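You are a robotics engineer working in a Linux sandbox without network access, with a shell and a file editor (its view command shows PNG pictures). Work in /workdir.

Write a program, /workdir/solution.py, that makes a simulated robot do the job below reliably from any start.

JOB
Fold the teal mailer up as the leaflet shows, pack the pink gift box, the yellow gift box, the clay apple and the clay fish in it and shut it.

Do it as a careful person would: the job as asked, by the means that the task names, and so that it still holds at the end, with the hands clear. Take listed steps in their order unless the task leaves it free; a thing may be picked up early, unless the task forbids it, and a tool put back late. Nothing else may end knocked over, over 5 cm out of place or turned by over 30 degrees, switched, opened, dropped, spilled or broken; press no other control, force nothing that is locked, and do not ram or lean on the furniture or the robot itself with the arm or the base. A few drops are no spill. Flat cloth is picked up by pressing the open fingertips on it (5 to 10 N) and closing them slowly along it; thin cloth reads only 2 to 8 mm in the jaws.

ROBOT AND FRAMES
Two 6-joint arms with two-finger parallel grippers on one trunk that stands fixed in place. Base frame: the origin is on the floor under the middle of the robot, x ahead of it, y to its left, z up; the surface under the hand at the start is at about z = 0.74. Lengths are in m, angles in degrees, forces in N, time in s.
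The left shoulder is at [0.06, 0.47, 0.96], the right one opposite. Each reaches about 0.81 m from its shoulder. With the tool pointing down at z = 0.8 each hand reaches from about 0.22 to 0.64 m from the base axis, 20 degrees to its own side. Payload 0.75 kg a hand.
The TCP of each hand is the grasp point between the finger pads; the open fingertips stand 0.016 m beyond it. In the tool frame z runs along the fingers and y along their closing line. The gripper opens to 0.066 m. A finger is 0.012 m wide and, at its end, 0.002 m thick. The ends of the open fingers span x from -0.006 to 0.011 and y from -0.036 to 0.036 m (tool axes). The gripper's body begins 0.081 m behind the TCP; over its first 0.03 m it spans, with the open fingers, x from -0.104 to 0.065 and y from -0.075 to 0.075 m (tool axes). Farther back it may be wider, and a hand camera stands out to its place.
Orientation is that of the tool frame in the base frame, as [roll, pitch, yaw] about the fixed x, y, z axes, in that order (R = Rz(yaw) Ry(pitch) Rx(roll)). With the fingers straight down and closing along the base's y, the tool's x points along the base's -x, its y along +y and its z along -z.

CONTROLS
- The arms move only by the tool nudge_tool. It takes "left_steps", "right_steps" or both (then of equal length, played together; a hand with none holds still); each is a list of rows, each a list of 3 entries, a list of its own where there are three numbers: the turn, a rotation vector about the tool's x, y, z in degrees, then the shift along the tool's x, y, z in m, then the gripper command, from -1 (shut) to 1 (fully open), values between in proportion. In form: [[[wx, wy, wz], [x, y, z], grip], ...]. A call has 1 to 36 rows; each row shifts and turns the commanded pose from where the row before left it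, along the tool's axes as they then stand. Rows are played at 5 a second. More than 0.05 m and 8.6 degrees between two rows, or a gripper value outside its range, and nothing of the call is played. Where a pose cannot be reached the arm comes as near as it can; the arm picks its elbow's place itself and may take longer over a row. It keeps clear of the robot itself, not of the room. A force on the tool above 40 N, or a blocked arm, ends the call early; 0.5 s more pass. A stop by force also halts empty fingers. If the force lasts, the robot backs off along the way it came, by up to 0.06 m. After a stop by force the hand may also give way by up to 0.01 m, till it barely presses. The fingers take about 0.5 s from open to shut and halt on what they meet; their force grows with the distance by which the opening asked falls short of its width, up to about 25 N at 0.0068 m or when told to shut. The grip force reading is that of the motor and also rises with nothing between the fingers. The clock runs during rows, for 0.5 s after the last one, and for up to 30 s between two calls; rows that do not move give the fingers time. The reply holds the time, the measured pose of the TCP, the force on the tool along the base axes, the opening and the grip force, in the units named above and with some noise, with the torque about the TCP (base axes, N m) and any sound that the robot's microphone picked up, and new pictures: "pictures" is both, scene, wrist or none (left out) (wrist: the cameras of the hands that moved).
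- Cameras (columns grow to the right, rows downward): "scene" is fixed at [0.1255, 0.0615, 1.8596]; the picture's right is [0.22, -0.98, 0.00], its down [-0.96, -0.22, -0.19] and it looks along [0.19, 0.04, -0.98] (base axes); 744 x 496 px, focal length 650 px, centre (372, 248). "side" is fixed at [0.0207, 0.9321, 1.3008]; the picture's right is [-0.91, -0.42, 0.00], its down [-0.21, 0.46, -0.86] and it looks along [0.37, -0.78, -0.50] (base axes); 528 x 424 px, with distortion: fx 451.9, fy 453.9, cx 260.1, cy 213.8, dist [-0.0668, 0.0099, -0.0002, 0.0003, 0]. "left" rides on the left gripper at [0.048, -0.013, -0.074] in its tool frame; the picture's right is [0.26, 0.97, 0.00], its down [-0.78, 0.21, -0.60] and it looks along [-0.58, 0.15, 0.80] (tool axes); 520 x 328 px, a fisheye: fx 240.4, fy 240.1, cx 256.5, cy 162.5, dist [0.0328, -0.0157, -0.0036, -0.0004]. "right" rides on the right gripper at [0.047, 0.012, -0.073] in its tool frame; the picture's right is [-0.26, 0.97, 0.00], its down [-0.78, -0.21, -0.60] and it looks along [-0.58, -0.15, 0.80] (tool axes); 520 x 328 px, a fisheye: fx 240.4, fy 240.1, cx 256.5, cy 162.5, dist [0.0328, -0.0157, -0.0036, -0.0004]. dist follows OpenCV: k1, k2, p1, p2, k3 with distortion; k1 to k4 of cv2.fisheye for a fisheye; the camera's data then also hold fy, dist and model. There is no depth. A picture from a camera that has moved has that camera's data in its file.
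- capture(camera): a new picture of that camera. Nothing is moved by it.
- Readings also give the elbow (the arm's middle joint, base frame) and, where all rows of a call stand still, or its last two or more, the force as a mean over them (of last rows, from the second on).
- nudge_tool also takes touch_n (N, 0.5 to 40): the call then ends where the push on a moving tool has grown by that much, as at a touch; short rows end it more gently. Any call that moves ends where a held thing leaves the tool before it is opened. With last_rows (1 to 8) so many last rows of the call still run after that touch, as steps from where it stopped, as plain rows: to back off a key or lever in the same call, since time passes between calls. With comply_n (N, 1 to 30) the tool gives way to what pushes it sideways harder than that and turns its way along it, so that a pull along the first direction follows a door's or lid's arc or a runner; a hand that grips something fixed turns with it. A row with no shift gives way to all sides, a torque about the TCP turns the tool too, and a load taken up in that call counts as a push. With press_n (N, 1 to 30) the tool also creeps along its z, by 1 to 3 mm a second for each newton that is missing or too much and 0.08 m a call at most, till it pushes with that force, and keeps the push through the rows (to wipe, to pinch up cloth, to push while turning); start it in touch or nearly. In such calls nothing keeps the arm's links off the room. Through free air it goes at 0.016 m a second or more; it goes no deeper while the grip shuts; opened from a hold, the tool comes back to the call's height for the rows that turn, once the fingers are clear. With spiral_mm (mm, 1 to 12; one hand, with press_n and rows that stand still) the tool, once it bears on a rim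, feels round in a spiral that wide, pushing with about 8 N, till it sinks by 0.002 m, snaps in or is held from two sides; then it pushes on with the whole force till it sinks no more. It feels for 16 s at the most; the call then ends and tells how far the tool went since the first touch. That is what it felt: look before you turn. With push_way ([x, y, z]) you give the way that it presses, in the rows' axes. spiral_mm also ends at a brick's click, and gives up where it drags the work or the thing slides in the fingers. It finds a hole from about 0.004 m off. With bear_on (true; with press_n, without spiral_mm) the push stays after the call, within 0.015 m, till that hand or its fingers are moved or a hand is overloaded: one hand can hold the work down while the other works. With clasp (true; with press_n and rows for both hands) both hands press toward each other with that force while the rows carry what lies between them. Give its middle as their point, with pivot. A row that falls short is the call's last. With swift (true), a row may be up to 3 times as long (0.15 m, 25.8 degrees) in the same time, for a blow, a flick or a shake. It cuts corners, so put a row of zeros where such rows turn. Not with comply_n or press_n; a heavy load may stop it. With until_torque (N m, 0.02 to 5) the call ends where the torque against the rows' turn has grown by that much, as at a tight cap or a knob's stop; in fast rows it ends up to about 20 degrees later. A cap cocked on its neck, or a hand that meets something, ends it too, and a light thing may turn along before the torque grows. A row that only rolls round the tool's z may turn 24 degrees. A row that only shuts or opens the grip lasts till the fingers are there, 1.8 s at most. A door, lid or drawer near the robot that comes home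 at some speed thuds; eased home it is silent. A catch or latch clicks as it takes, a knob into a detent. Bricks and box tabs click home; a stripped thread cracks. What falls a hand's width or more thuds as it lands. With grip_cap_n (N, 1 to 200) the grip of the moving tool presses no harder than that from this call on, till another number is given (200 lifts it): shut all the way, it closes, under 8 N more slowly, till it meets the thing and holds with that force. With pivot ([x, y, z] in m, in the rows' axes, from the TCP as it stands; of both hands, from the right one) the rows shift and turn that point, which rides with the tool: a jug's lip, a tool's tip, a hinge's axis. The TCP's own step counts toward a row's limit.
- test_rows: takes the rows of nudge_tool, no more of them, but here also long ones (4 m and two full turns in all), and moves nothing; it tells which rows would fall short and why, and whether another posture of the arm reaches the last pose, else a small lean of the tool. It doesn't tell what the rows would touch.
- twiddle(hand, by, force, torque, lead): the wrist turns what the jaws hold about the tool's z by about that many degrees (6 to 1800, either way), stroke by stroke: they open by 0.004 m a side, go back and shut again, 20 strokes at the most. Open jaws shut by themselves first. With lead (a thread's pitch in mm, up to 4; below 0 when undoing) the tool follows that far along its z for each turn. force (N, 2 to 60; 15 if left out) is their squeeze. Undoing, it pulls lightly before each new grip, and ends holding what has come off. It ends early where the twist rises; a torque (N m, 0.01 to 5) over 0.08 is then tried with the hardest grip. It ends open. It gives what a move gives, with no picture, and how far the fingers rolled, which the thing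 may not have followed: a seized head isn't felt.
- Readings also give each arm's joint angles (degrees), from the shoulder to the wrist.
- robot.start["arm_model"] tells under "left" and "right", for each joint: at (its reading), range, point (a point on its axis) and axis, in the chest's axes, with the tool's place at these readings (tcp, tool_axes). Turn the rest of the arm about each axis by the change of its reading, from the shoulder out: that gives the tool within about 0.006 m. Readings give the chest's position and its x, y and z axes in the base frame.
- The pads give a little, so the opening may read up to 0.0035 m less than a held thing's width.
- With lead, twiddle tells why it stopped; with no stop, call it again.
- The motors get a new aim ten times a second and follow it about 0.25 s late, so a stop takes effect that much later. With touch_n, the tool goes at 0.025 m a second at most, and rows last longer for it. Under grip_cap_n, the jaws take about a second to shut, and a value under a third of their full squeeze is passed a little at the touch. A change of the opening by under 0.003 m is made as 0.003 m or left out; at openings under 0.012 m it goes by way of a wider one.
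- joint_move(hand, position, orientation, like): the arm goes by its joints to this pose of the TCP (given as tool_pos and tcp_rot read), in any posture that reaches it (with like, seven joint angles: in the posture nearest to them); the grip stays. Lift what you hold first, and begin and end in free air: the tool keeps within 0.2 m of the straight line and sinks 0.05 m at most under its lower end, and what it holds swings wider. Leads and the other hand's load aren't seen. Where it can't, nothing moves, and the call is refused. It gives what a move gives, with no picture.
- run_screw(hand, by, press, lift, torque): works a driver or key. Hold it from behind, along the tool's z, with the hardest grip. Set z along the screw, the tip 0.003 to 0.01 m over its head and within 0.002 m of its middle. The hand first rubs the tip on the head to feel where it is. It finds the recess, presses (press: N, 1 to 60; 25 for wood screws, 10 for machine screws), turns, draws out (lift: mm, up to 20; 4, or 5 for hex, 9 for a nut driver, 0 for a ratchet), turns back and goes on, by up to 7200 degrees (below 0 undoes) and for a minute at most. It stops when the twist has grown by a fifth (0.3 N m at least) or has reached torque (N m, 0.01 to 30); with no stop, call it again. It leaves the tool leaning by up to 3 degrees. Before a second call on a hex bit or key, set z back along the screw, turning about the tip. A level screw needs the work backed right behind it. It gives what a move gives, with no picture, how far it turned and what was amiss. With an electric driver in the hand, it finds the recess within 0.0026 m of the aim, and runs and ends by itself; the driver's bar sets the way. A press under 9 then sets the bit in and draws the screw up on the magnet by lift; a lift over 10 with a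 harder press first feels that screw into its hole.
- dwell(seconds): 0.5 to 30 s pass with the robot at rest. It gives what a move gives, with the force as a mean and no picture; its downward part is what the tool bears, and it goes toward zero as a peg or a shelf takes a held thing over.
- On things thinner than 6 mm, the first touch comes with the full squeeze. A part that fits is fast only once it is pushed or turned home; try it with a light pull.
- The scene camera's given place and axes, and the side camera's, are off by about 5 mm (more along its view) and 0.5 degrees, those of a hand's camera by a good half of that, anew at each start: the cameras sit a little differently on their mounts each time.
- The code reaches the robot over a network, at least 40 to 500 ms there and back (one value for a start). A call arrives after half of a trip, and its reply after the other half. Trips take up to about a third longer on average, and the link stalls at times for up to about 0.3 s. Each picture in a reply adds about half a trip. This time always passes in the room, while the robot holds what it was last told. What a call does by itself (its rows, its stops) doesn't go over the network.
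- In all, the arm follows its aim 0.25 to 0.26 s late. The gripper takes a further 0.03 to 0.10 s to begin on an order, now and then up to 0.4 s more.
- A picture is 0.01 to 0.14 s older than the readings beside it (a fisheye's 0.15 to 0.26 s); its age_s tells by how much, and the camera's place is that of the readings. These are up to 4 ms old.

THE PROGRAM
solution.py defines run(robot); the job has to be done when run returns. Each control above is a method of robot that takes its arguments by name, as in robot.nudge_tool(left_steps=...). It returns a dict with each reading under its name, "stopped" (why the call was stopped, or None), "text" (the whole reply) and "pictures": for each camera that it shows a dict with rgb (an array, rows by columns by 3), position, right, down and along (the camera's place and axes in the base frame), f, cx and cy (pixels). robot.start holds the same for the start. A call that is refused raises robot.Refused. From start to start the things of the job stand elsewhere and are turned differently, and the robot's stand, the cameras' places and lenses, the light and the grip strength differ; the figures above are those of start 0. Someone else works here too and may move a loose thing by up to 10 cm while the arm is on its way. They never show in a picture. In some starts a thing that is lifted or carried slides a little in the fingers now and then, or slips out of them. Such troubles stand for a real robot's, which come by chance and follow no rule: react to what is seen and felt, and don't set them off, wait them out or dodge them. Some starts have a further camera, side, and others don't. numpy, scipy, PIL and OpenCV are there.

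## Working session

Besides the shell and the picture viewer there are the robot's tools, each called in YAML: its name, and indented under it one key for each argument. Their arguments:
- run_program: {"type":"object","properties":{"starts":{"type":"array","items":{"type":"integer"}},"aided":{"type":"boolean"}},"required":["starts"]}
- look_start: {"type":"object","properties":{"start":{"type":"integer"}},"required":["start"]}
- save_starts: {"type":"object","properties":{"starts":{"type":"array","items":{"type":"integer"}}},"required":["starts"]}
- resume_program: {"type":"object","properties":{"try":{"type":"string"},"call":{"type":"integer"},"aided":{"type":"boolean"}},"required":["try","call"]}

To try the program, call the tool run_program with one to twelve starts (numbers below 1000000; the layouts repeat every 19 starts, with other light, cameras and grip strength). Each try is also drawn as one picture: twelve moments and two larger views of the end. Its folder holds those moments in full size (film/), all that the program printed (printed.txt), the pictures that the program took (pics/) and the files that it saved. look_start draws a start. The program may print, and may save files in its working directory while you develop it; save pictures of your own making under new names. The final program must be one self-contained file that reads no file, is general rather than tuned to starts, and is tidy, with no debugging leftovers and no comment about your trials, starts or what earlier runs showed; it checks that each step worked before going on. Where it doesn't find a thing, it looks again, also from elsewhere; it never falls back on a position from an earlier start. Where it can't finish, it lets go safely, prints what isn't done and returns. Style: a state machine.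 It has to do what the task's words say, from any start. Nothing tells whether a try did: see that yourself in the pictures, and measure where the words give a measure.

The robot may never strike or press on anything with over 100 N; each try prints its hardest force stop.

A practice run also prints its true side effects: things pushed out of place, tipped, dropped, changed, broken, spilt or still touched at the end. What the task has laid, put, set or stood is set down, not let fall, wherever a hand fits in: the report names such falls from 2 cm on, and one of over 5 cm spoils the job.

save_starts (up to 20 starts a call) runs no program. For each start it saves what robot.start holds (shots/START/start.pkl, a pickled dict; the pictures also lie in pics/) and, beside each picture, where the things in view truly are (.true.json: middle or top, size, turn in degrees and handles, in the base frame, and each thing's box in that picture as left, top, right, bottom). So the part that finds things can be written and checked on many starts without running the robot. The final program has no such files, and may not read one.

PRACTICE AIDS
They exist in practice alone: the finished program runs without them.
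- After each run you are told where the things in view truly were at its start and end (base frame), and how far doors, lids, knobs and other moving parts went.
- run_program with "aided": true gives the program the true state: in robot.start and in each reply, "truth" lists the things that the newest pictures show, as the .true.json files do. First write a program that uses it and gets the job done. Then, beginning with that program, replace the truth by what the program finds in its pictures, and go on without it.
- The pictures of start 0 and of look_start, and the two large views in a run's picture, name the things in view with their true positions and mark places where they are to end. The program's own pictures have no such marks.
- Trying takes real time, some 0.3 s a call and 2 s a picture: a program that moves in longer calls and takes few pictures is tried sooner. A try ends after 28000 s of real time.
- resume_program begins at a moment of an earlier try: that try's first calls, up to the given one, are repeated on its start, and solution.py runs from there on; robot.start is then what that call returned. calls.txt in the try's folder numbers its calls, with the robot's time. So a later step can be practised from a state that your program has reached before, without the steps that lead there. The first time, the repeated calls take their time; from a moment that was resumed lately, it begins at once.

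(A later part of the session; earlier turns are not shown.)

```bash
cd /workdir; ./lg "" 300 | grep -E '\||look|STOP|runs|Err|click'; ./pl left 4 side scene
```

```text
/workdir/runs/051_start14
157 go:6 L[-91,-4,79] e[-1,-1,-1] F[-2,-2,-2] w40 | M[381,-6,742] y-94 t0 F=90 lbe=90 li=109 lo=90 lt=70 lw=2 L=11 rbe=89 rfe=85  
160 go:6 L[-89,-1,67] e[-1,2,3] F[-2,-2,3] w0 | M[381,-6,742] y-94 t0 F=90 lbe=90 li=108 lo=90 lt=70 lw=2 L=11 rbe=89 rfe=85  
162 go:6 L[-89,-1,66] e[-1,2,2] F[5,2,10] w0 | M[381,-6,742] y-94 t0 F=90 lbe=90 li=108 lo=90 lt=70 lw=2 L=11 rbe=89 rfe=85  
164 go:6 L[-89,-1,66] e[-1,2,2] F[1,1,13] w0 | M[381,-6,742] y-94 t0 F=90 lbe=90 li=108 lo=90 lt=70 lw=2 L=11 rbe=89 rfe=85  
166 go:6 L[-89,-1,66] e[-1,2,2] F[0,1,20] w0 | M[381,-6,742] y-94 t0 F=90 lbe=90 li=108 lo=90 lt=70 lw=2 L=11 rbe=89 rfe=85  
168 go:6 L[-89,-1,66] e[-1,2,2] F[4,3,29] w0 | M[381,-6,742] y-94 t0 F=90 lbe=90 li=108 lo=90 lt=70 lw=2 L=11 rbe=89 rfe=85  
170 go:6 L[-88,-4,101] e[0,-1,1] F[1,1,0] w0 | M[381,-6,741] y-94 t0 F=90 lbe=90 li=108 lo=90 lt=70 lw=2 L=11 rbe=89 rfe=85  
```

View /workdir/view/p.png

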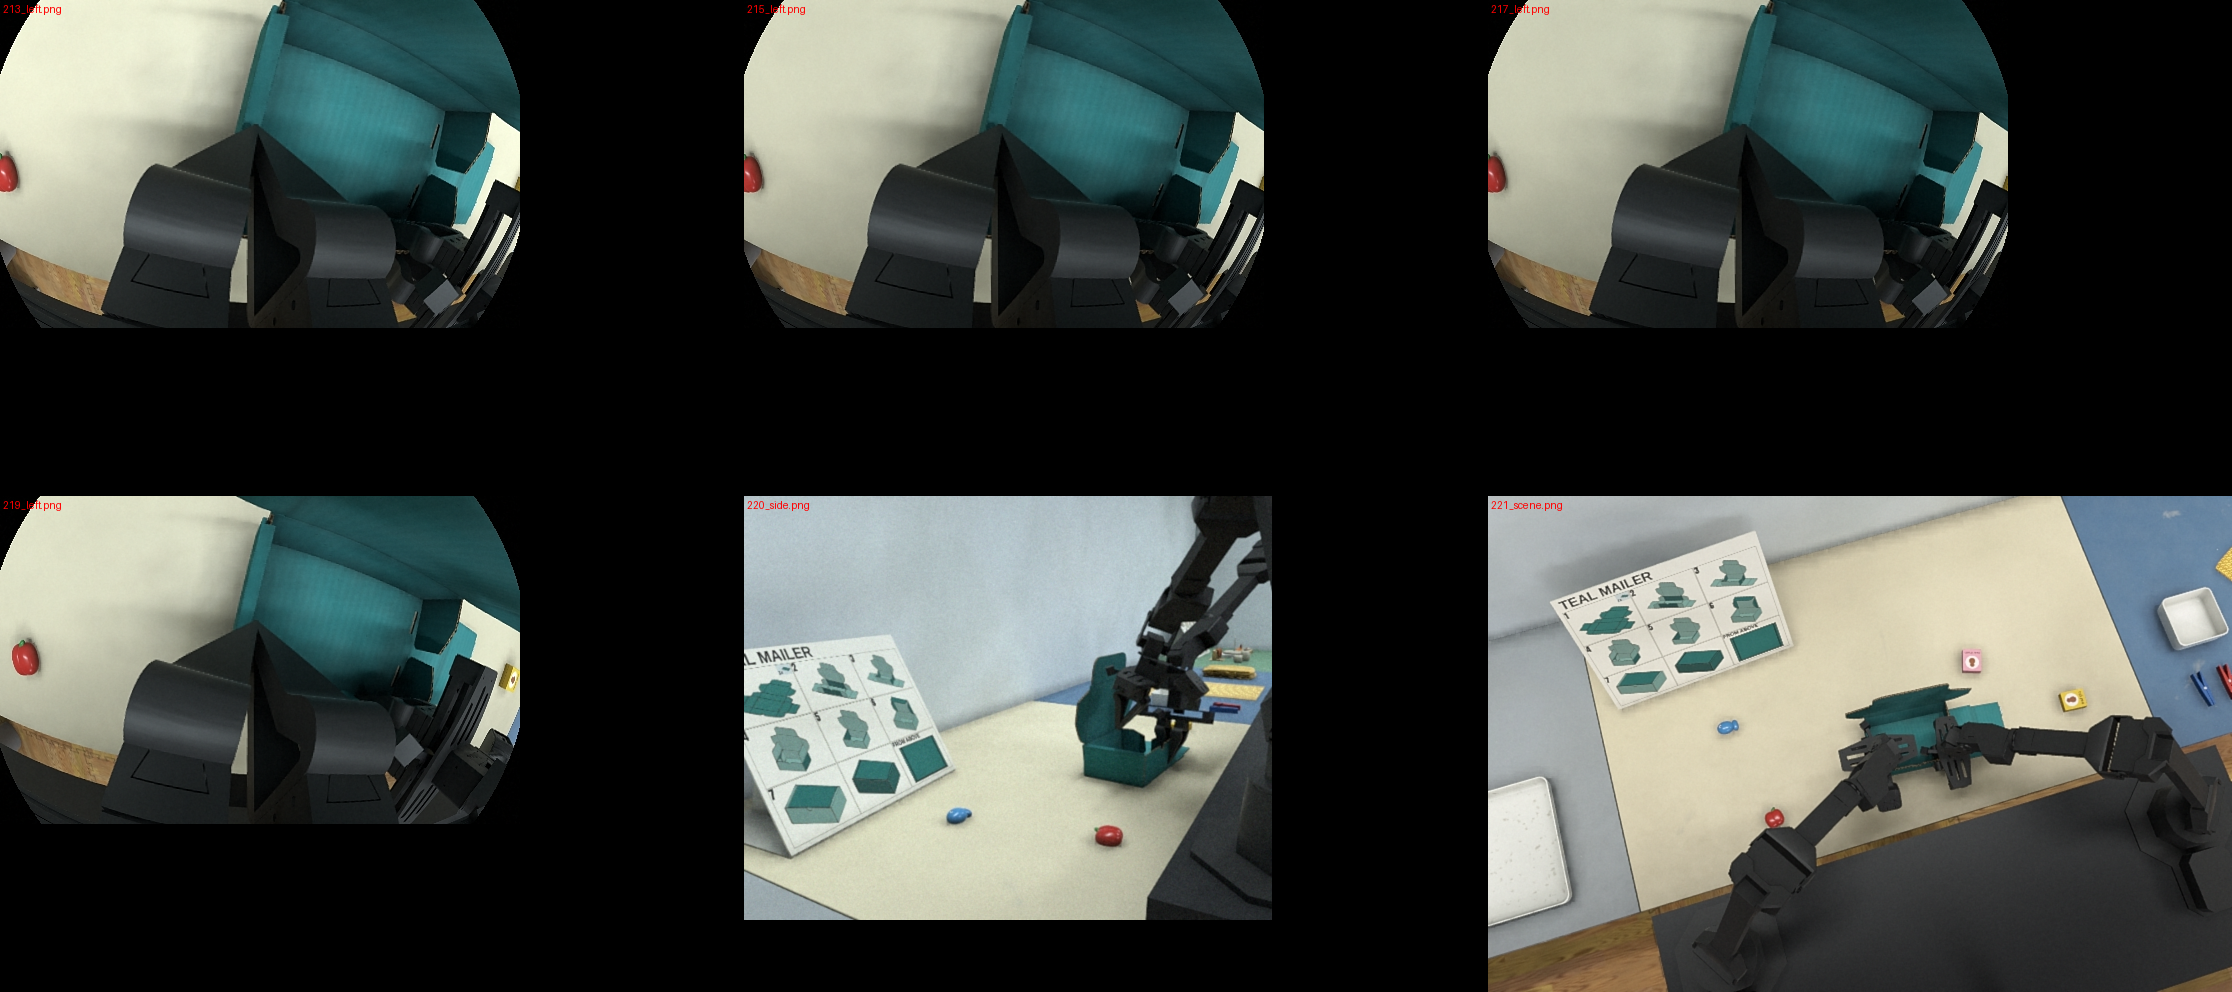

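```bash
cd /workdir && ls && cat src/a_geometry.py src/b_motion.py
```

```text
__pycache__
an1.py
an2.py
an3.py
an4.py
dev.py
dev2.py
dr
hand.py
kin.py
lg
lib.py
opt.py
pics
pl
pv
runs
sheet.py
shots
solution.py
src
start0
view
vis.py
"""Folds the teal mailer, packs four things into it and shuts it.

Lengths are in mm, angles in degrees unless said otherwise, forces in N. The mailer's frame lies on the
table under the middle of its base: u runs along the long side to the right, v toward the lid, z up.
"""
from collections import namedtuple

import cv2
import numpy as np
from scipy.ndimage import map_coordinates
from scipy.optimize import least_squares
from scipy.spatial.transform import Rotation

TABLE = 740.0
UP = np.array([0.0, 0.0, 1.0])


class Trouble(Exception):
    """A step did not work and cannot be put right."""


class Stopped(Exception):
    """A move was cut short."""


# ---------------------------------------------------------------- geometry

def vec(*values):
    return np.array(values, float)


def unit(v):
    return np.asarray(v, float) / np.linalg.norm(v)


def cosd(angle):
    return np.cos(np.radians(angle))


def sind(angle):
    return np.sin(np.radians(angle))


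def wrap(angle, period=360.0):
    return (angle + period / 2) % period - period / 2


def heading(angle):
    return vec(cosd(angle), sind(angle), 0)


def bearing(v):
    return float(np.degrees(np.arctan2(v[1], v[0])))


def turn(rotation_vector):
    """The matrix of a rotation vector given in degrees."""
    return cv2.Rodrigues(np.radians(np.asarray(rotation_vector, float)))[0]


def turn_vector(matrix):
    return Rotation.from_matrix(matrix).as_rotvec(degrees=True)


def about_y(angle):
    return turn([0, angle, 0])


def about_z(angle):
    return turn([0, 0, angle])


class Frame:
    """A rigid placement: calling it takes local points to the outer frame."""

    def __init__(self, origin=(0, 0, 0), axes=np.eye(3)):
        self.origin, self.axes = np.array(origin, float), np.array(axes, float)

    @classmethod
    def on_table(cls, x, y, yaw):
        return cls((x, y, TABLE), about_z(yaw))

    @property
    def yaw(self):
        return bearing(self.axes[:, 0])

    def __call__(self, points):
        return np.asarray(points, float) @ self.axes.T + self.origin

    def local(self, points):
        return (np.asarray(points, float) - self.origin) @ self.axes

    def __matmul__(self, inner):
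        return Frame(self(inner.origin), self.axes @ inner.axes)

    def inverse(self):
        return Frame(self.local([0, 0, 0]), self.axes.T)


# ---------------------------------------------------------------- the mailer

BOARD = 3.0
WALL_HINGE, LID_HINGE, TUCK_HINGE = 59.0, 118.2, 233.2
EAR_HINGE, WING_HINGE = 90.0, 82.0
OUTER_HINGE, TOP_HINGE, INNER_HINGE, INNER_END = 93.2, 152.2, 159.1, 215.7
EAR_END = 144.0
SIDES = {1: "right", -1: "left"}
ENDS = {-1: "front", 1: "back"}

Panel = namedtuple("Panel", "parent hinge outward outline")


def mailer_panels():
    """The panels of the flat blank, parents first: each turns up about a line through `hinge`."""
    def both_ways(half):
        return half + [(-u, v) for u, v in reversed(half)]

    def panel(parent, hinge, outward, outline, su=1, sv=1):
        flip = vec(su, sv, 1)
        points = np.array([(u, v, BOARD / 2) for u, v in outline]) * flip
        if cv2.contourArea(points[:, :2].astype(np.float32), oriented=True) < 0:
            points = points[::-1]
        return Panel(parent, vec(*hinge, BOARD / 2) * flip, vec(*outward, 0) * flip, points)

    panels = {"base": panel(None, (0, 0), (0, 0), both_ways([(OUTER_HINGE, -WALL_HINGE), (OUTER_HINGE, WALL_HINGE)]))}
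    for end, name in ENDS.items():
        top = 117.5 if end < 0 else LID_HINGE
        panels[name] = panel("base", (0, WALL_HINGE), (0, 1), both_ways([(90, WALL_HINGE), (90, top)]), sv=end)
    panels["lid"] = panel("back", (0, LID_HINGE), (0, 1), both_ways([(82.5, LID_HINGE), (82.5, TUCK_HINGE)]))
    panels["tuck"] = panel("lid", (0, TUCK_HINGE), (0, 1),
                           both_ways([(77, TUCK_HINGE), (77, 266), (75, 275), (67, 283.5), (57, 285.8)]))
    for s, side in SIDES.items():
        for end, name in ENDS.items():
            panels[f"{side} {name} ear"] = panel(name, (EAR_HINGE, 0), (1, 0), [
                (90, 62), (EAR_END, 64), (EAR_END, 99.5), (120, 113.5), (90, 116)], s, end)
        panels[f"{side} outer"] = panel("base", (OUTER_HINGE, 0), (1, 0), [
            (OUTER_HINGE, -60), (TOP_HINGE, -60), (TOP_HINGE, 60), (OUTER_HINGE, 60)], s)
        panels[f"{side} top"] = panel(f"{side} outer", (TOP_HINGE, 0), (1, 0), [
            (TOP_HINGE, -56), (INNER_HINGE, -56), (INNER_HINGE, 56), (TOP_HINGE, 56)], s)
        panels[f"{side} inner"] = panel(f"{side} top", (INNER_HINGE, 0), (1, 0), [
            (INNER_HINGE, -56), (INNER_END, -53), (INNER_END, 53), (INNER_HINGE, 56)], s)
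        panels[f"{side} wing"] = panel("lid", (WING_HINGE, 0), (1, 0), [
            (82, 121), (102, 129.7), (114, 140.6), (124, 155.4), (132, 169.6), (132, 208.6), (82, 225.7)], s)
    return panels


PANELS = mailer_panels()


def panel_frames(folds):
    """For each panel, the placement that takes its flat coordinates to the mailer's frame."""
    frames = {"base": Frame()}
    for name, panel in PANELS.items():
        if panel.parent:
            axes = turn(np.cross(panel.outward, UP) * folds.get(name, 0.0))
            frames[name] = frames[panel.parent] @ Frame(panel.hinge - axes @ panel.hinge, axes)
    return frames
# ---------------------------------------------------------------- arms

TIP = vec(2.5, 0, 16)                    # the middle of the fingertips, from the TCP
FULL_OPENING = 66.0
OPEN, SHUT = 1.0, -1.0
JOINTS = [0, 1, 3, 4, 5, 6]              # the readings that belong to real joints
PLAY = vec(0.07, 0.8, 0.33, 0.35, 0.35, 0.22)       # how far friction holds a joint behind its aim
SAG = vec(0, 0.3, 0.05, 0, 0.12, 0.1)               # how far a joint rests from its aim
STIFFNESS = vec(72, 270, 260, 90, 150, 10) * 1000  # N mm per radian

Way = namedtuple("Way", "tip axes grip push", defaults=(None, None, None, None))
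Way.__doc__ = "A pose of the fingertips, a grip and the force to press with; None keeps what was."


def opening(width):
    return 2 * width / FULL_OPENING - 1


def tool(camera_side, lean=0.0, toward=0.0):
    """Tool axes: fingers down, the big camera block toward `camera_side`, then leaned to point `toward`."""
    x = -heading(camera_side)
    return turn(np.cross(heading(toward), UP) * lean) @ np.column_stack([x, np.cross(-UP, x), -UP])


class Arm:
    """One arm: its kinematics, what its readings are off by, and what it was last told."""

    def __init__(self, side, start):
        self.side, self.name = side, SIDES[side]
        model = start["arm_model"][self.name]
        points = np.array(model["point"])[JOINTS] * 1000 + np.array(start["chest position"]) * 1000
        self.shoulder = points[1].round(0)
        self.upper_arm, self.forearm, self.hand = vec(60, 0, 300), 300.0, 200.0
        self.range = np.array(model["range"], float)[JOINTS]
        self.offsets = np.zeros(6)
        self.grip, self.push = OPEN, np.zeros(3)
        self.read(start)
        self.resume()

    def chain(self, q):
        """The TCP's frame, and a point on and the direction of each joint's axis."""
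        s = self.side
        waist = about_z(s * q[0])
        upper = waist @ about_y(q[1])
        fore = upper @ about_y(q[2])
        rolled = fore @ about_z(s * q[3])
        axes = rolled @ about_y(q[4]) @ about_z(s * q[5])
        elbow = self.shoulder + upper @ self.upper_arm
        wrist = elbow + fore[:, 2] * self.forearm
        points = np.array([self.shoulder, self.shoulder, elbow, wrist, wrist, wrist])
        lines = np.array([s * UP, waist[:, 1], waist[:, 1], s * fore[:, 2], rolled[:, 1], s * axes[:, 2]])
        return Frame(wrist + axes[:, 2] * self.hand, axes), points, lines

    def tip_at(self, q):
        return self.chain(q)[0] @ Frame(TIP)

    def solve(self, tcp, near):
        """The joint angles nearest to `near` that give this TCP frame, ranges aside; None if it is too far."""
        reach = tcp.origin - tcp.axes[:, 2] * self.hand - self.shoulder
        span, upper = np.linalg.norm(reach), np.linalg.norm(self.upper_arm)
        if span >= upper + self.forearm:
            return None
        slope = bearing([reach[2], np.hypot(*reach[:2])])
        bends = [np.degrees(np.arccos((a * a + span * span - b * b) / (2 * a * span)))
                 for a, b in ((upper, self.forearm), (self.forearm, upper))]
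        q1 = slope - bends[0] - bearing(self.upper_arm[::-2])
        q2 = slope + bends[1] - q1
        w = (about_z(bearing(reach)) @ about_y(q1 + q2)).T @ tcp.axes
        roll, spin = self.side * bearing(w[:, 2]), self.side * bearing([-w[2, 0], w[2, 1]])
        pitch = np.degrees(np.arccos(np.clip(w[2, 2], -1, 1)))
        options = [vec(self.side * bearing(reach), q1, q2, wrap(roll + k), sign * pitch, wrap(spin + k))
                   for k, sign in ((0, 1), (180, -1))]
        return min(options, key=lambda q: np.abs(q - near)[3:5].sum())

    def joints_for(self, tip, axes, near):
        """The true joint angles for a pose of the fingertips; None if the arm cannot take it."""
        q = self.solve(Frame(tip - axes @ TIP, axes), near)
        if q is None or np.any(np.abs(q - self.offsets - self.range.mean(1)) > np.ptp(self.range, axis=1) / 2 - 1.5):
            return None
        return q

    def read(self, reply):
        axes = Rotation.from_euler("xyz", reply[self.name + "_tcp_rot"], degrees=True).as_matrix()
        self.reading = Frame(np.array(reply[self.name + "_tool_pos"]) * 1000, axes)
        self.joints = np.array(reply[self.name + "_joint angles"])[JOINTS]
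        if abs(self.joints[4]) > 10:
            finer = self.solve(self.reading, self.joints)
            if finer is not None and np.abs(finer - self.joints).max() < 1:
                self.joints = finer
        self.force = np.array(reply[self.name + "_force"])
        self.width = reply[self.name + "_grip_width"] * 1000

    def resume(self):
        """Carries on from where the arm stands, as the robot does after a stop."""
        self.command, self.aim, self.push = self.reading, self.joints + self.offsets, np.zeros(3)

    @property
    def pose(self):
        """Where the fingertips truly are."""
        return self.tip_at(self.joints + self.offsets)

    @property
    def goal(self):
        """Where the fingertips are meant to be."""
        return self.tip_at(self.aim)

    def command_for(self, q, moving, push):
        """The TCP frame to ask for so that the soft joints come to `q` and the tips press with `push`."""
        tcp, points, lines = self.chain(q)
        give = np.degrees(np.cross(lines, tcp(TIP) - points) @ push / STIFFNESS)
        asked = np.clip(q - self.offsets - SAG + PLAY * moving + give, self.range[:, 0] + 0.2, self.range[:, 1] - 0.2)
        return self.chain(asked)[0]


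class Hands:
    """Moves both arms along fingertip paths and takes the pictures."""

    def __init__(self, robot):
        self.robot = robot
        self.arms = {side: Arm(side, robot.start) for side in SIDES}
        self.reply = robot.start

    def take(self, reply):
        self.reply = reply
        for arm in self.arms.values():
            arm.read(reply)

    def trace(self, frame, ways, step=30.0, swing=7.0, by_joints=False):
        """Rows of (joint angles, grip, push) for each side, the ways of both sides played together."""
        rows = {side: [(self.arms[side].aim, self.arms[side].grip, self.arms[side].push)] for side in ways}
        for i in range(max(map(len, ways.values()))):
            legs, count = {}, 1
            for side, path in ways.items():
                arm, way = self.arms[side], path[i] if i < len(path) else Way()
                q, grip, push = rows[side][-1]
                start = arm.tip_at(q)
                end = Frame(start.origin if way.tip is None else frame(way.tip),
                            start.axes if way.axes is None else frame.axes @ way.axes)
                twist = turn_vector(start.axes.T @ end.axes)
                last = arm.joints_for(end.origin, end.axes, vec(0, 0, 0, 0, 90, 0) if by_joints else q)
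                if last is None:
                    raise Trouble(f"the {arm.name} hand cannot reach {end.origin.round()}")
                angle = np.abs(last - q)[3:].sum() if by_joints else np.linalg.norm(twist)
                count = max(count, int(np.ceil(max(np.linalg.norm(end.origin - start.origin) / step, angle / swing))))
                legs[side] = (q, last, start, end, twist, grip, grip if way.grip is None else way.grip,
                              push, push if way.push is None else frame.axes @ way.push)
            for side, (q, last, start, end, twist, grip0, grip1, push0, push1) in legs.items():
                for t in np.arange(1, count + 1) / count:
                    tip = start.origin + (end.origin - start.origin) * t
                    arm = self.arms[side]
                    now = q + (last - q) * t if by_joints else \
                        arm.joints_for(tip, start.axes @ turn(twist * t), rows[side][-1][0])
                    if now is None or np.abs(now - rows[side][-1][0]).max() > 60:
                        raise Trouble(f"the {arm.name} hand cannot pass {tip.round()}")
                    rows[side].append((now, grip0 + (grip1 - grip0) * t, push0 + (push1 - push0) * t))
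        return rows

    def move(self, frame, ways, step=30.0, swing=7.0, by_joints=False, **options):
        """Plays paths given in `frame` as {side: [Way, ...]}; returns whether they ran to their end."""
        rows = self.trace(frame, ways, step, swing, by_joints)
        commands = {}
        for side, path in rows.items():
            arm, moving = self.arms[side], np.zeros(6)
            commands[side] = []
            for (before, _, _), (q, grip, push) in zip(path, path[1:] + path[-1:]):
                moving = np.clip(moving + (q - before) / 0.15, -1, 1)
                commands[side].append((arm.command_for(q, moving, push), grip))
            commands[side].append((arm.command_for(q, 0, push), grip))
            arm.aim, arm.grip, arm.push = path[-1]
        return self.play(commands, **options)

    def play(self, commands, **options):
        """Sends TCP frames as rows, split where a row would be too long and into calls of 36 rows."""
        steps = {side: [] for side in commands}
        at = {side: self.arms[side].command for side in commands}
        for targets in zip(*commands.values()):
            legs = {side: (at[side], frame, turn_vector(at[side].axes.T @ frame.axes), grip)
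                    for side, (frame, grip) in zip(commands, targets)}
            parts = 1 + int(max(max(np.linalg.norm(b.origin - a.origin) / 48, np.linalg.norm(twist) / 8.3)
                                for a, b, twist, _ in legs.values()))
            for side, (a, b, twist, grip) in legs.items():
                for k in range(parts):
                    shift = (b.origin - a.origin) @ a.axes @ turn(twist * k / parts) / parts / 1000
                    steps[side].append([(twist / parts).tolist(), shift.tolist(), float(grip)])
                at[side] = b
        for first in range(0, len(next(iter(steps.values()))), 36):
            rows = {SIDES[side] + "_steps": path[first:first + 36] for side, path in steps.items()}
            self.take(self.robot.nudge_tool(**rows, **options))
            if self.reply["stopped"] or "out of reach" in self.reply["text"]:
                for side in commands:
                    self.arms[side].resume()
                return False
        for side in commands:
            self.arms[side].command = at[side]
        return True

    def wait(self, seconds):
        self.take(self.robot.dwell(seconds=seconds))
```

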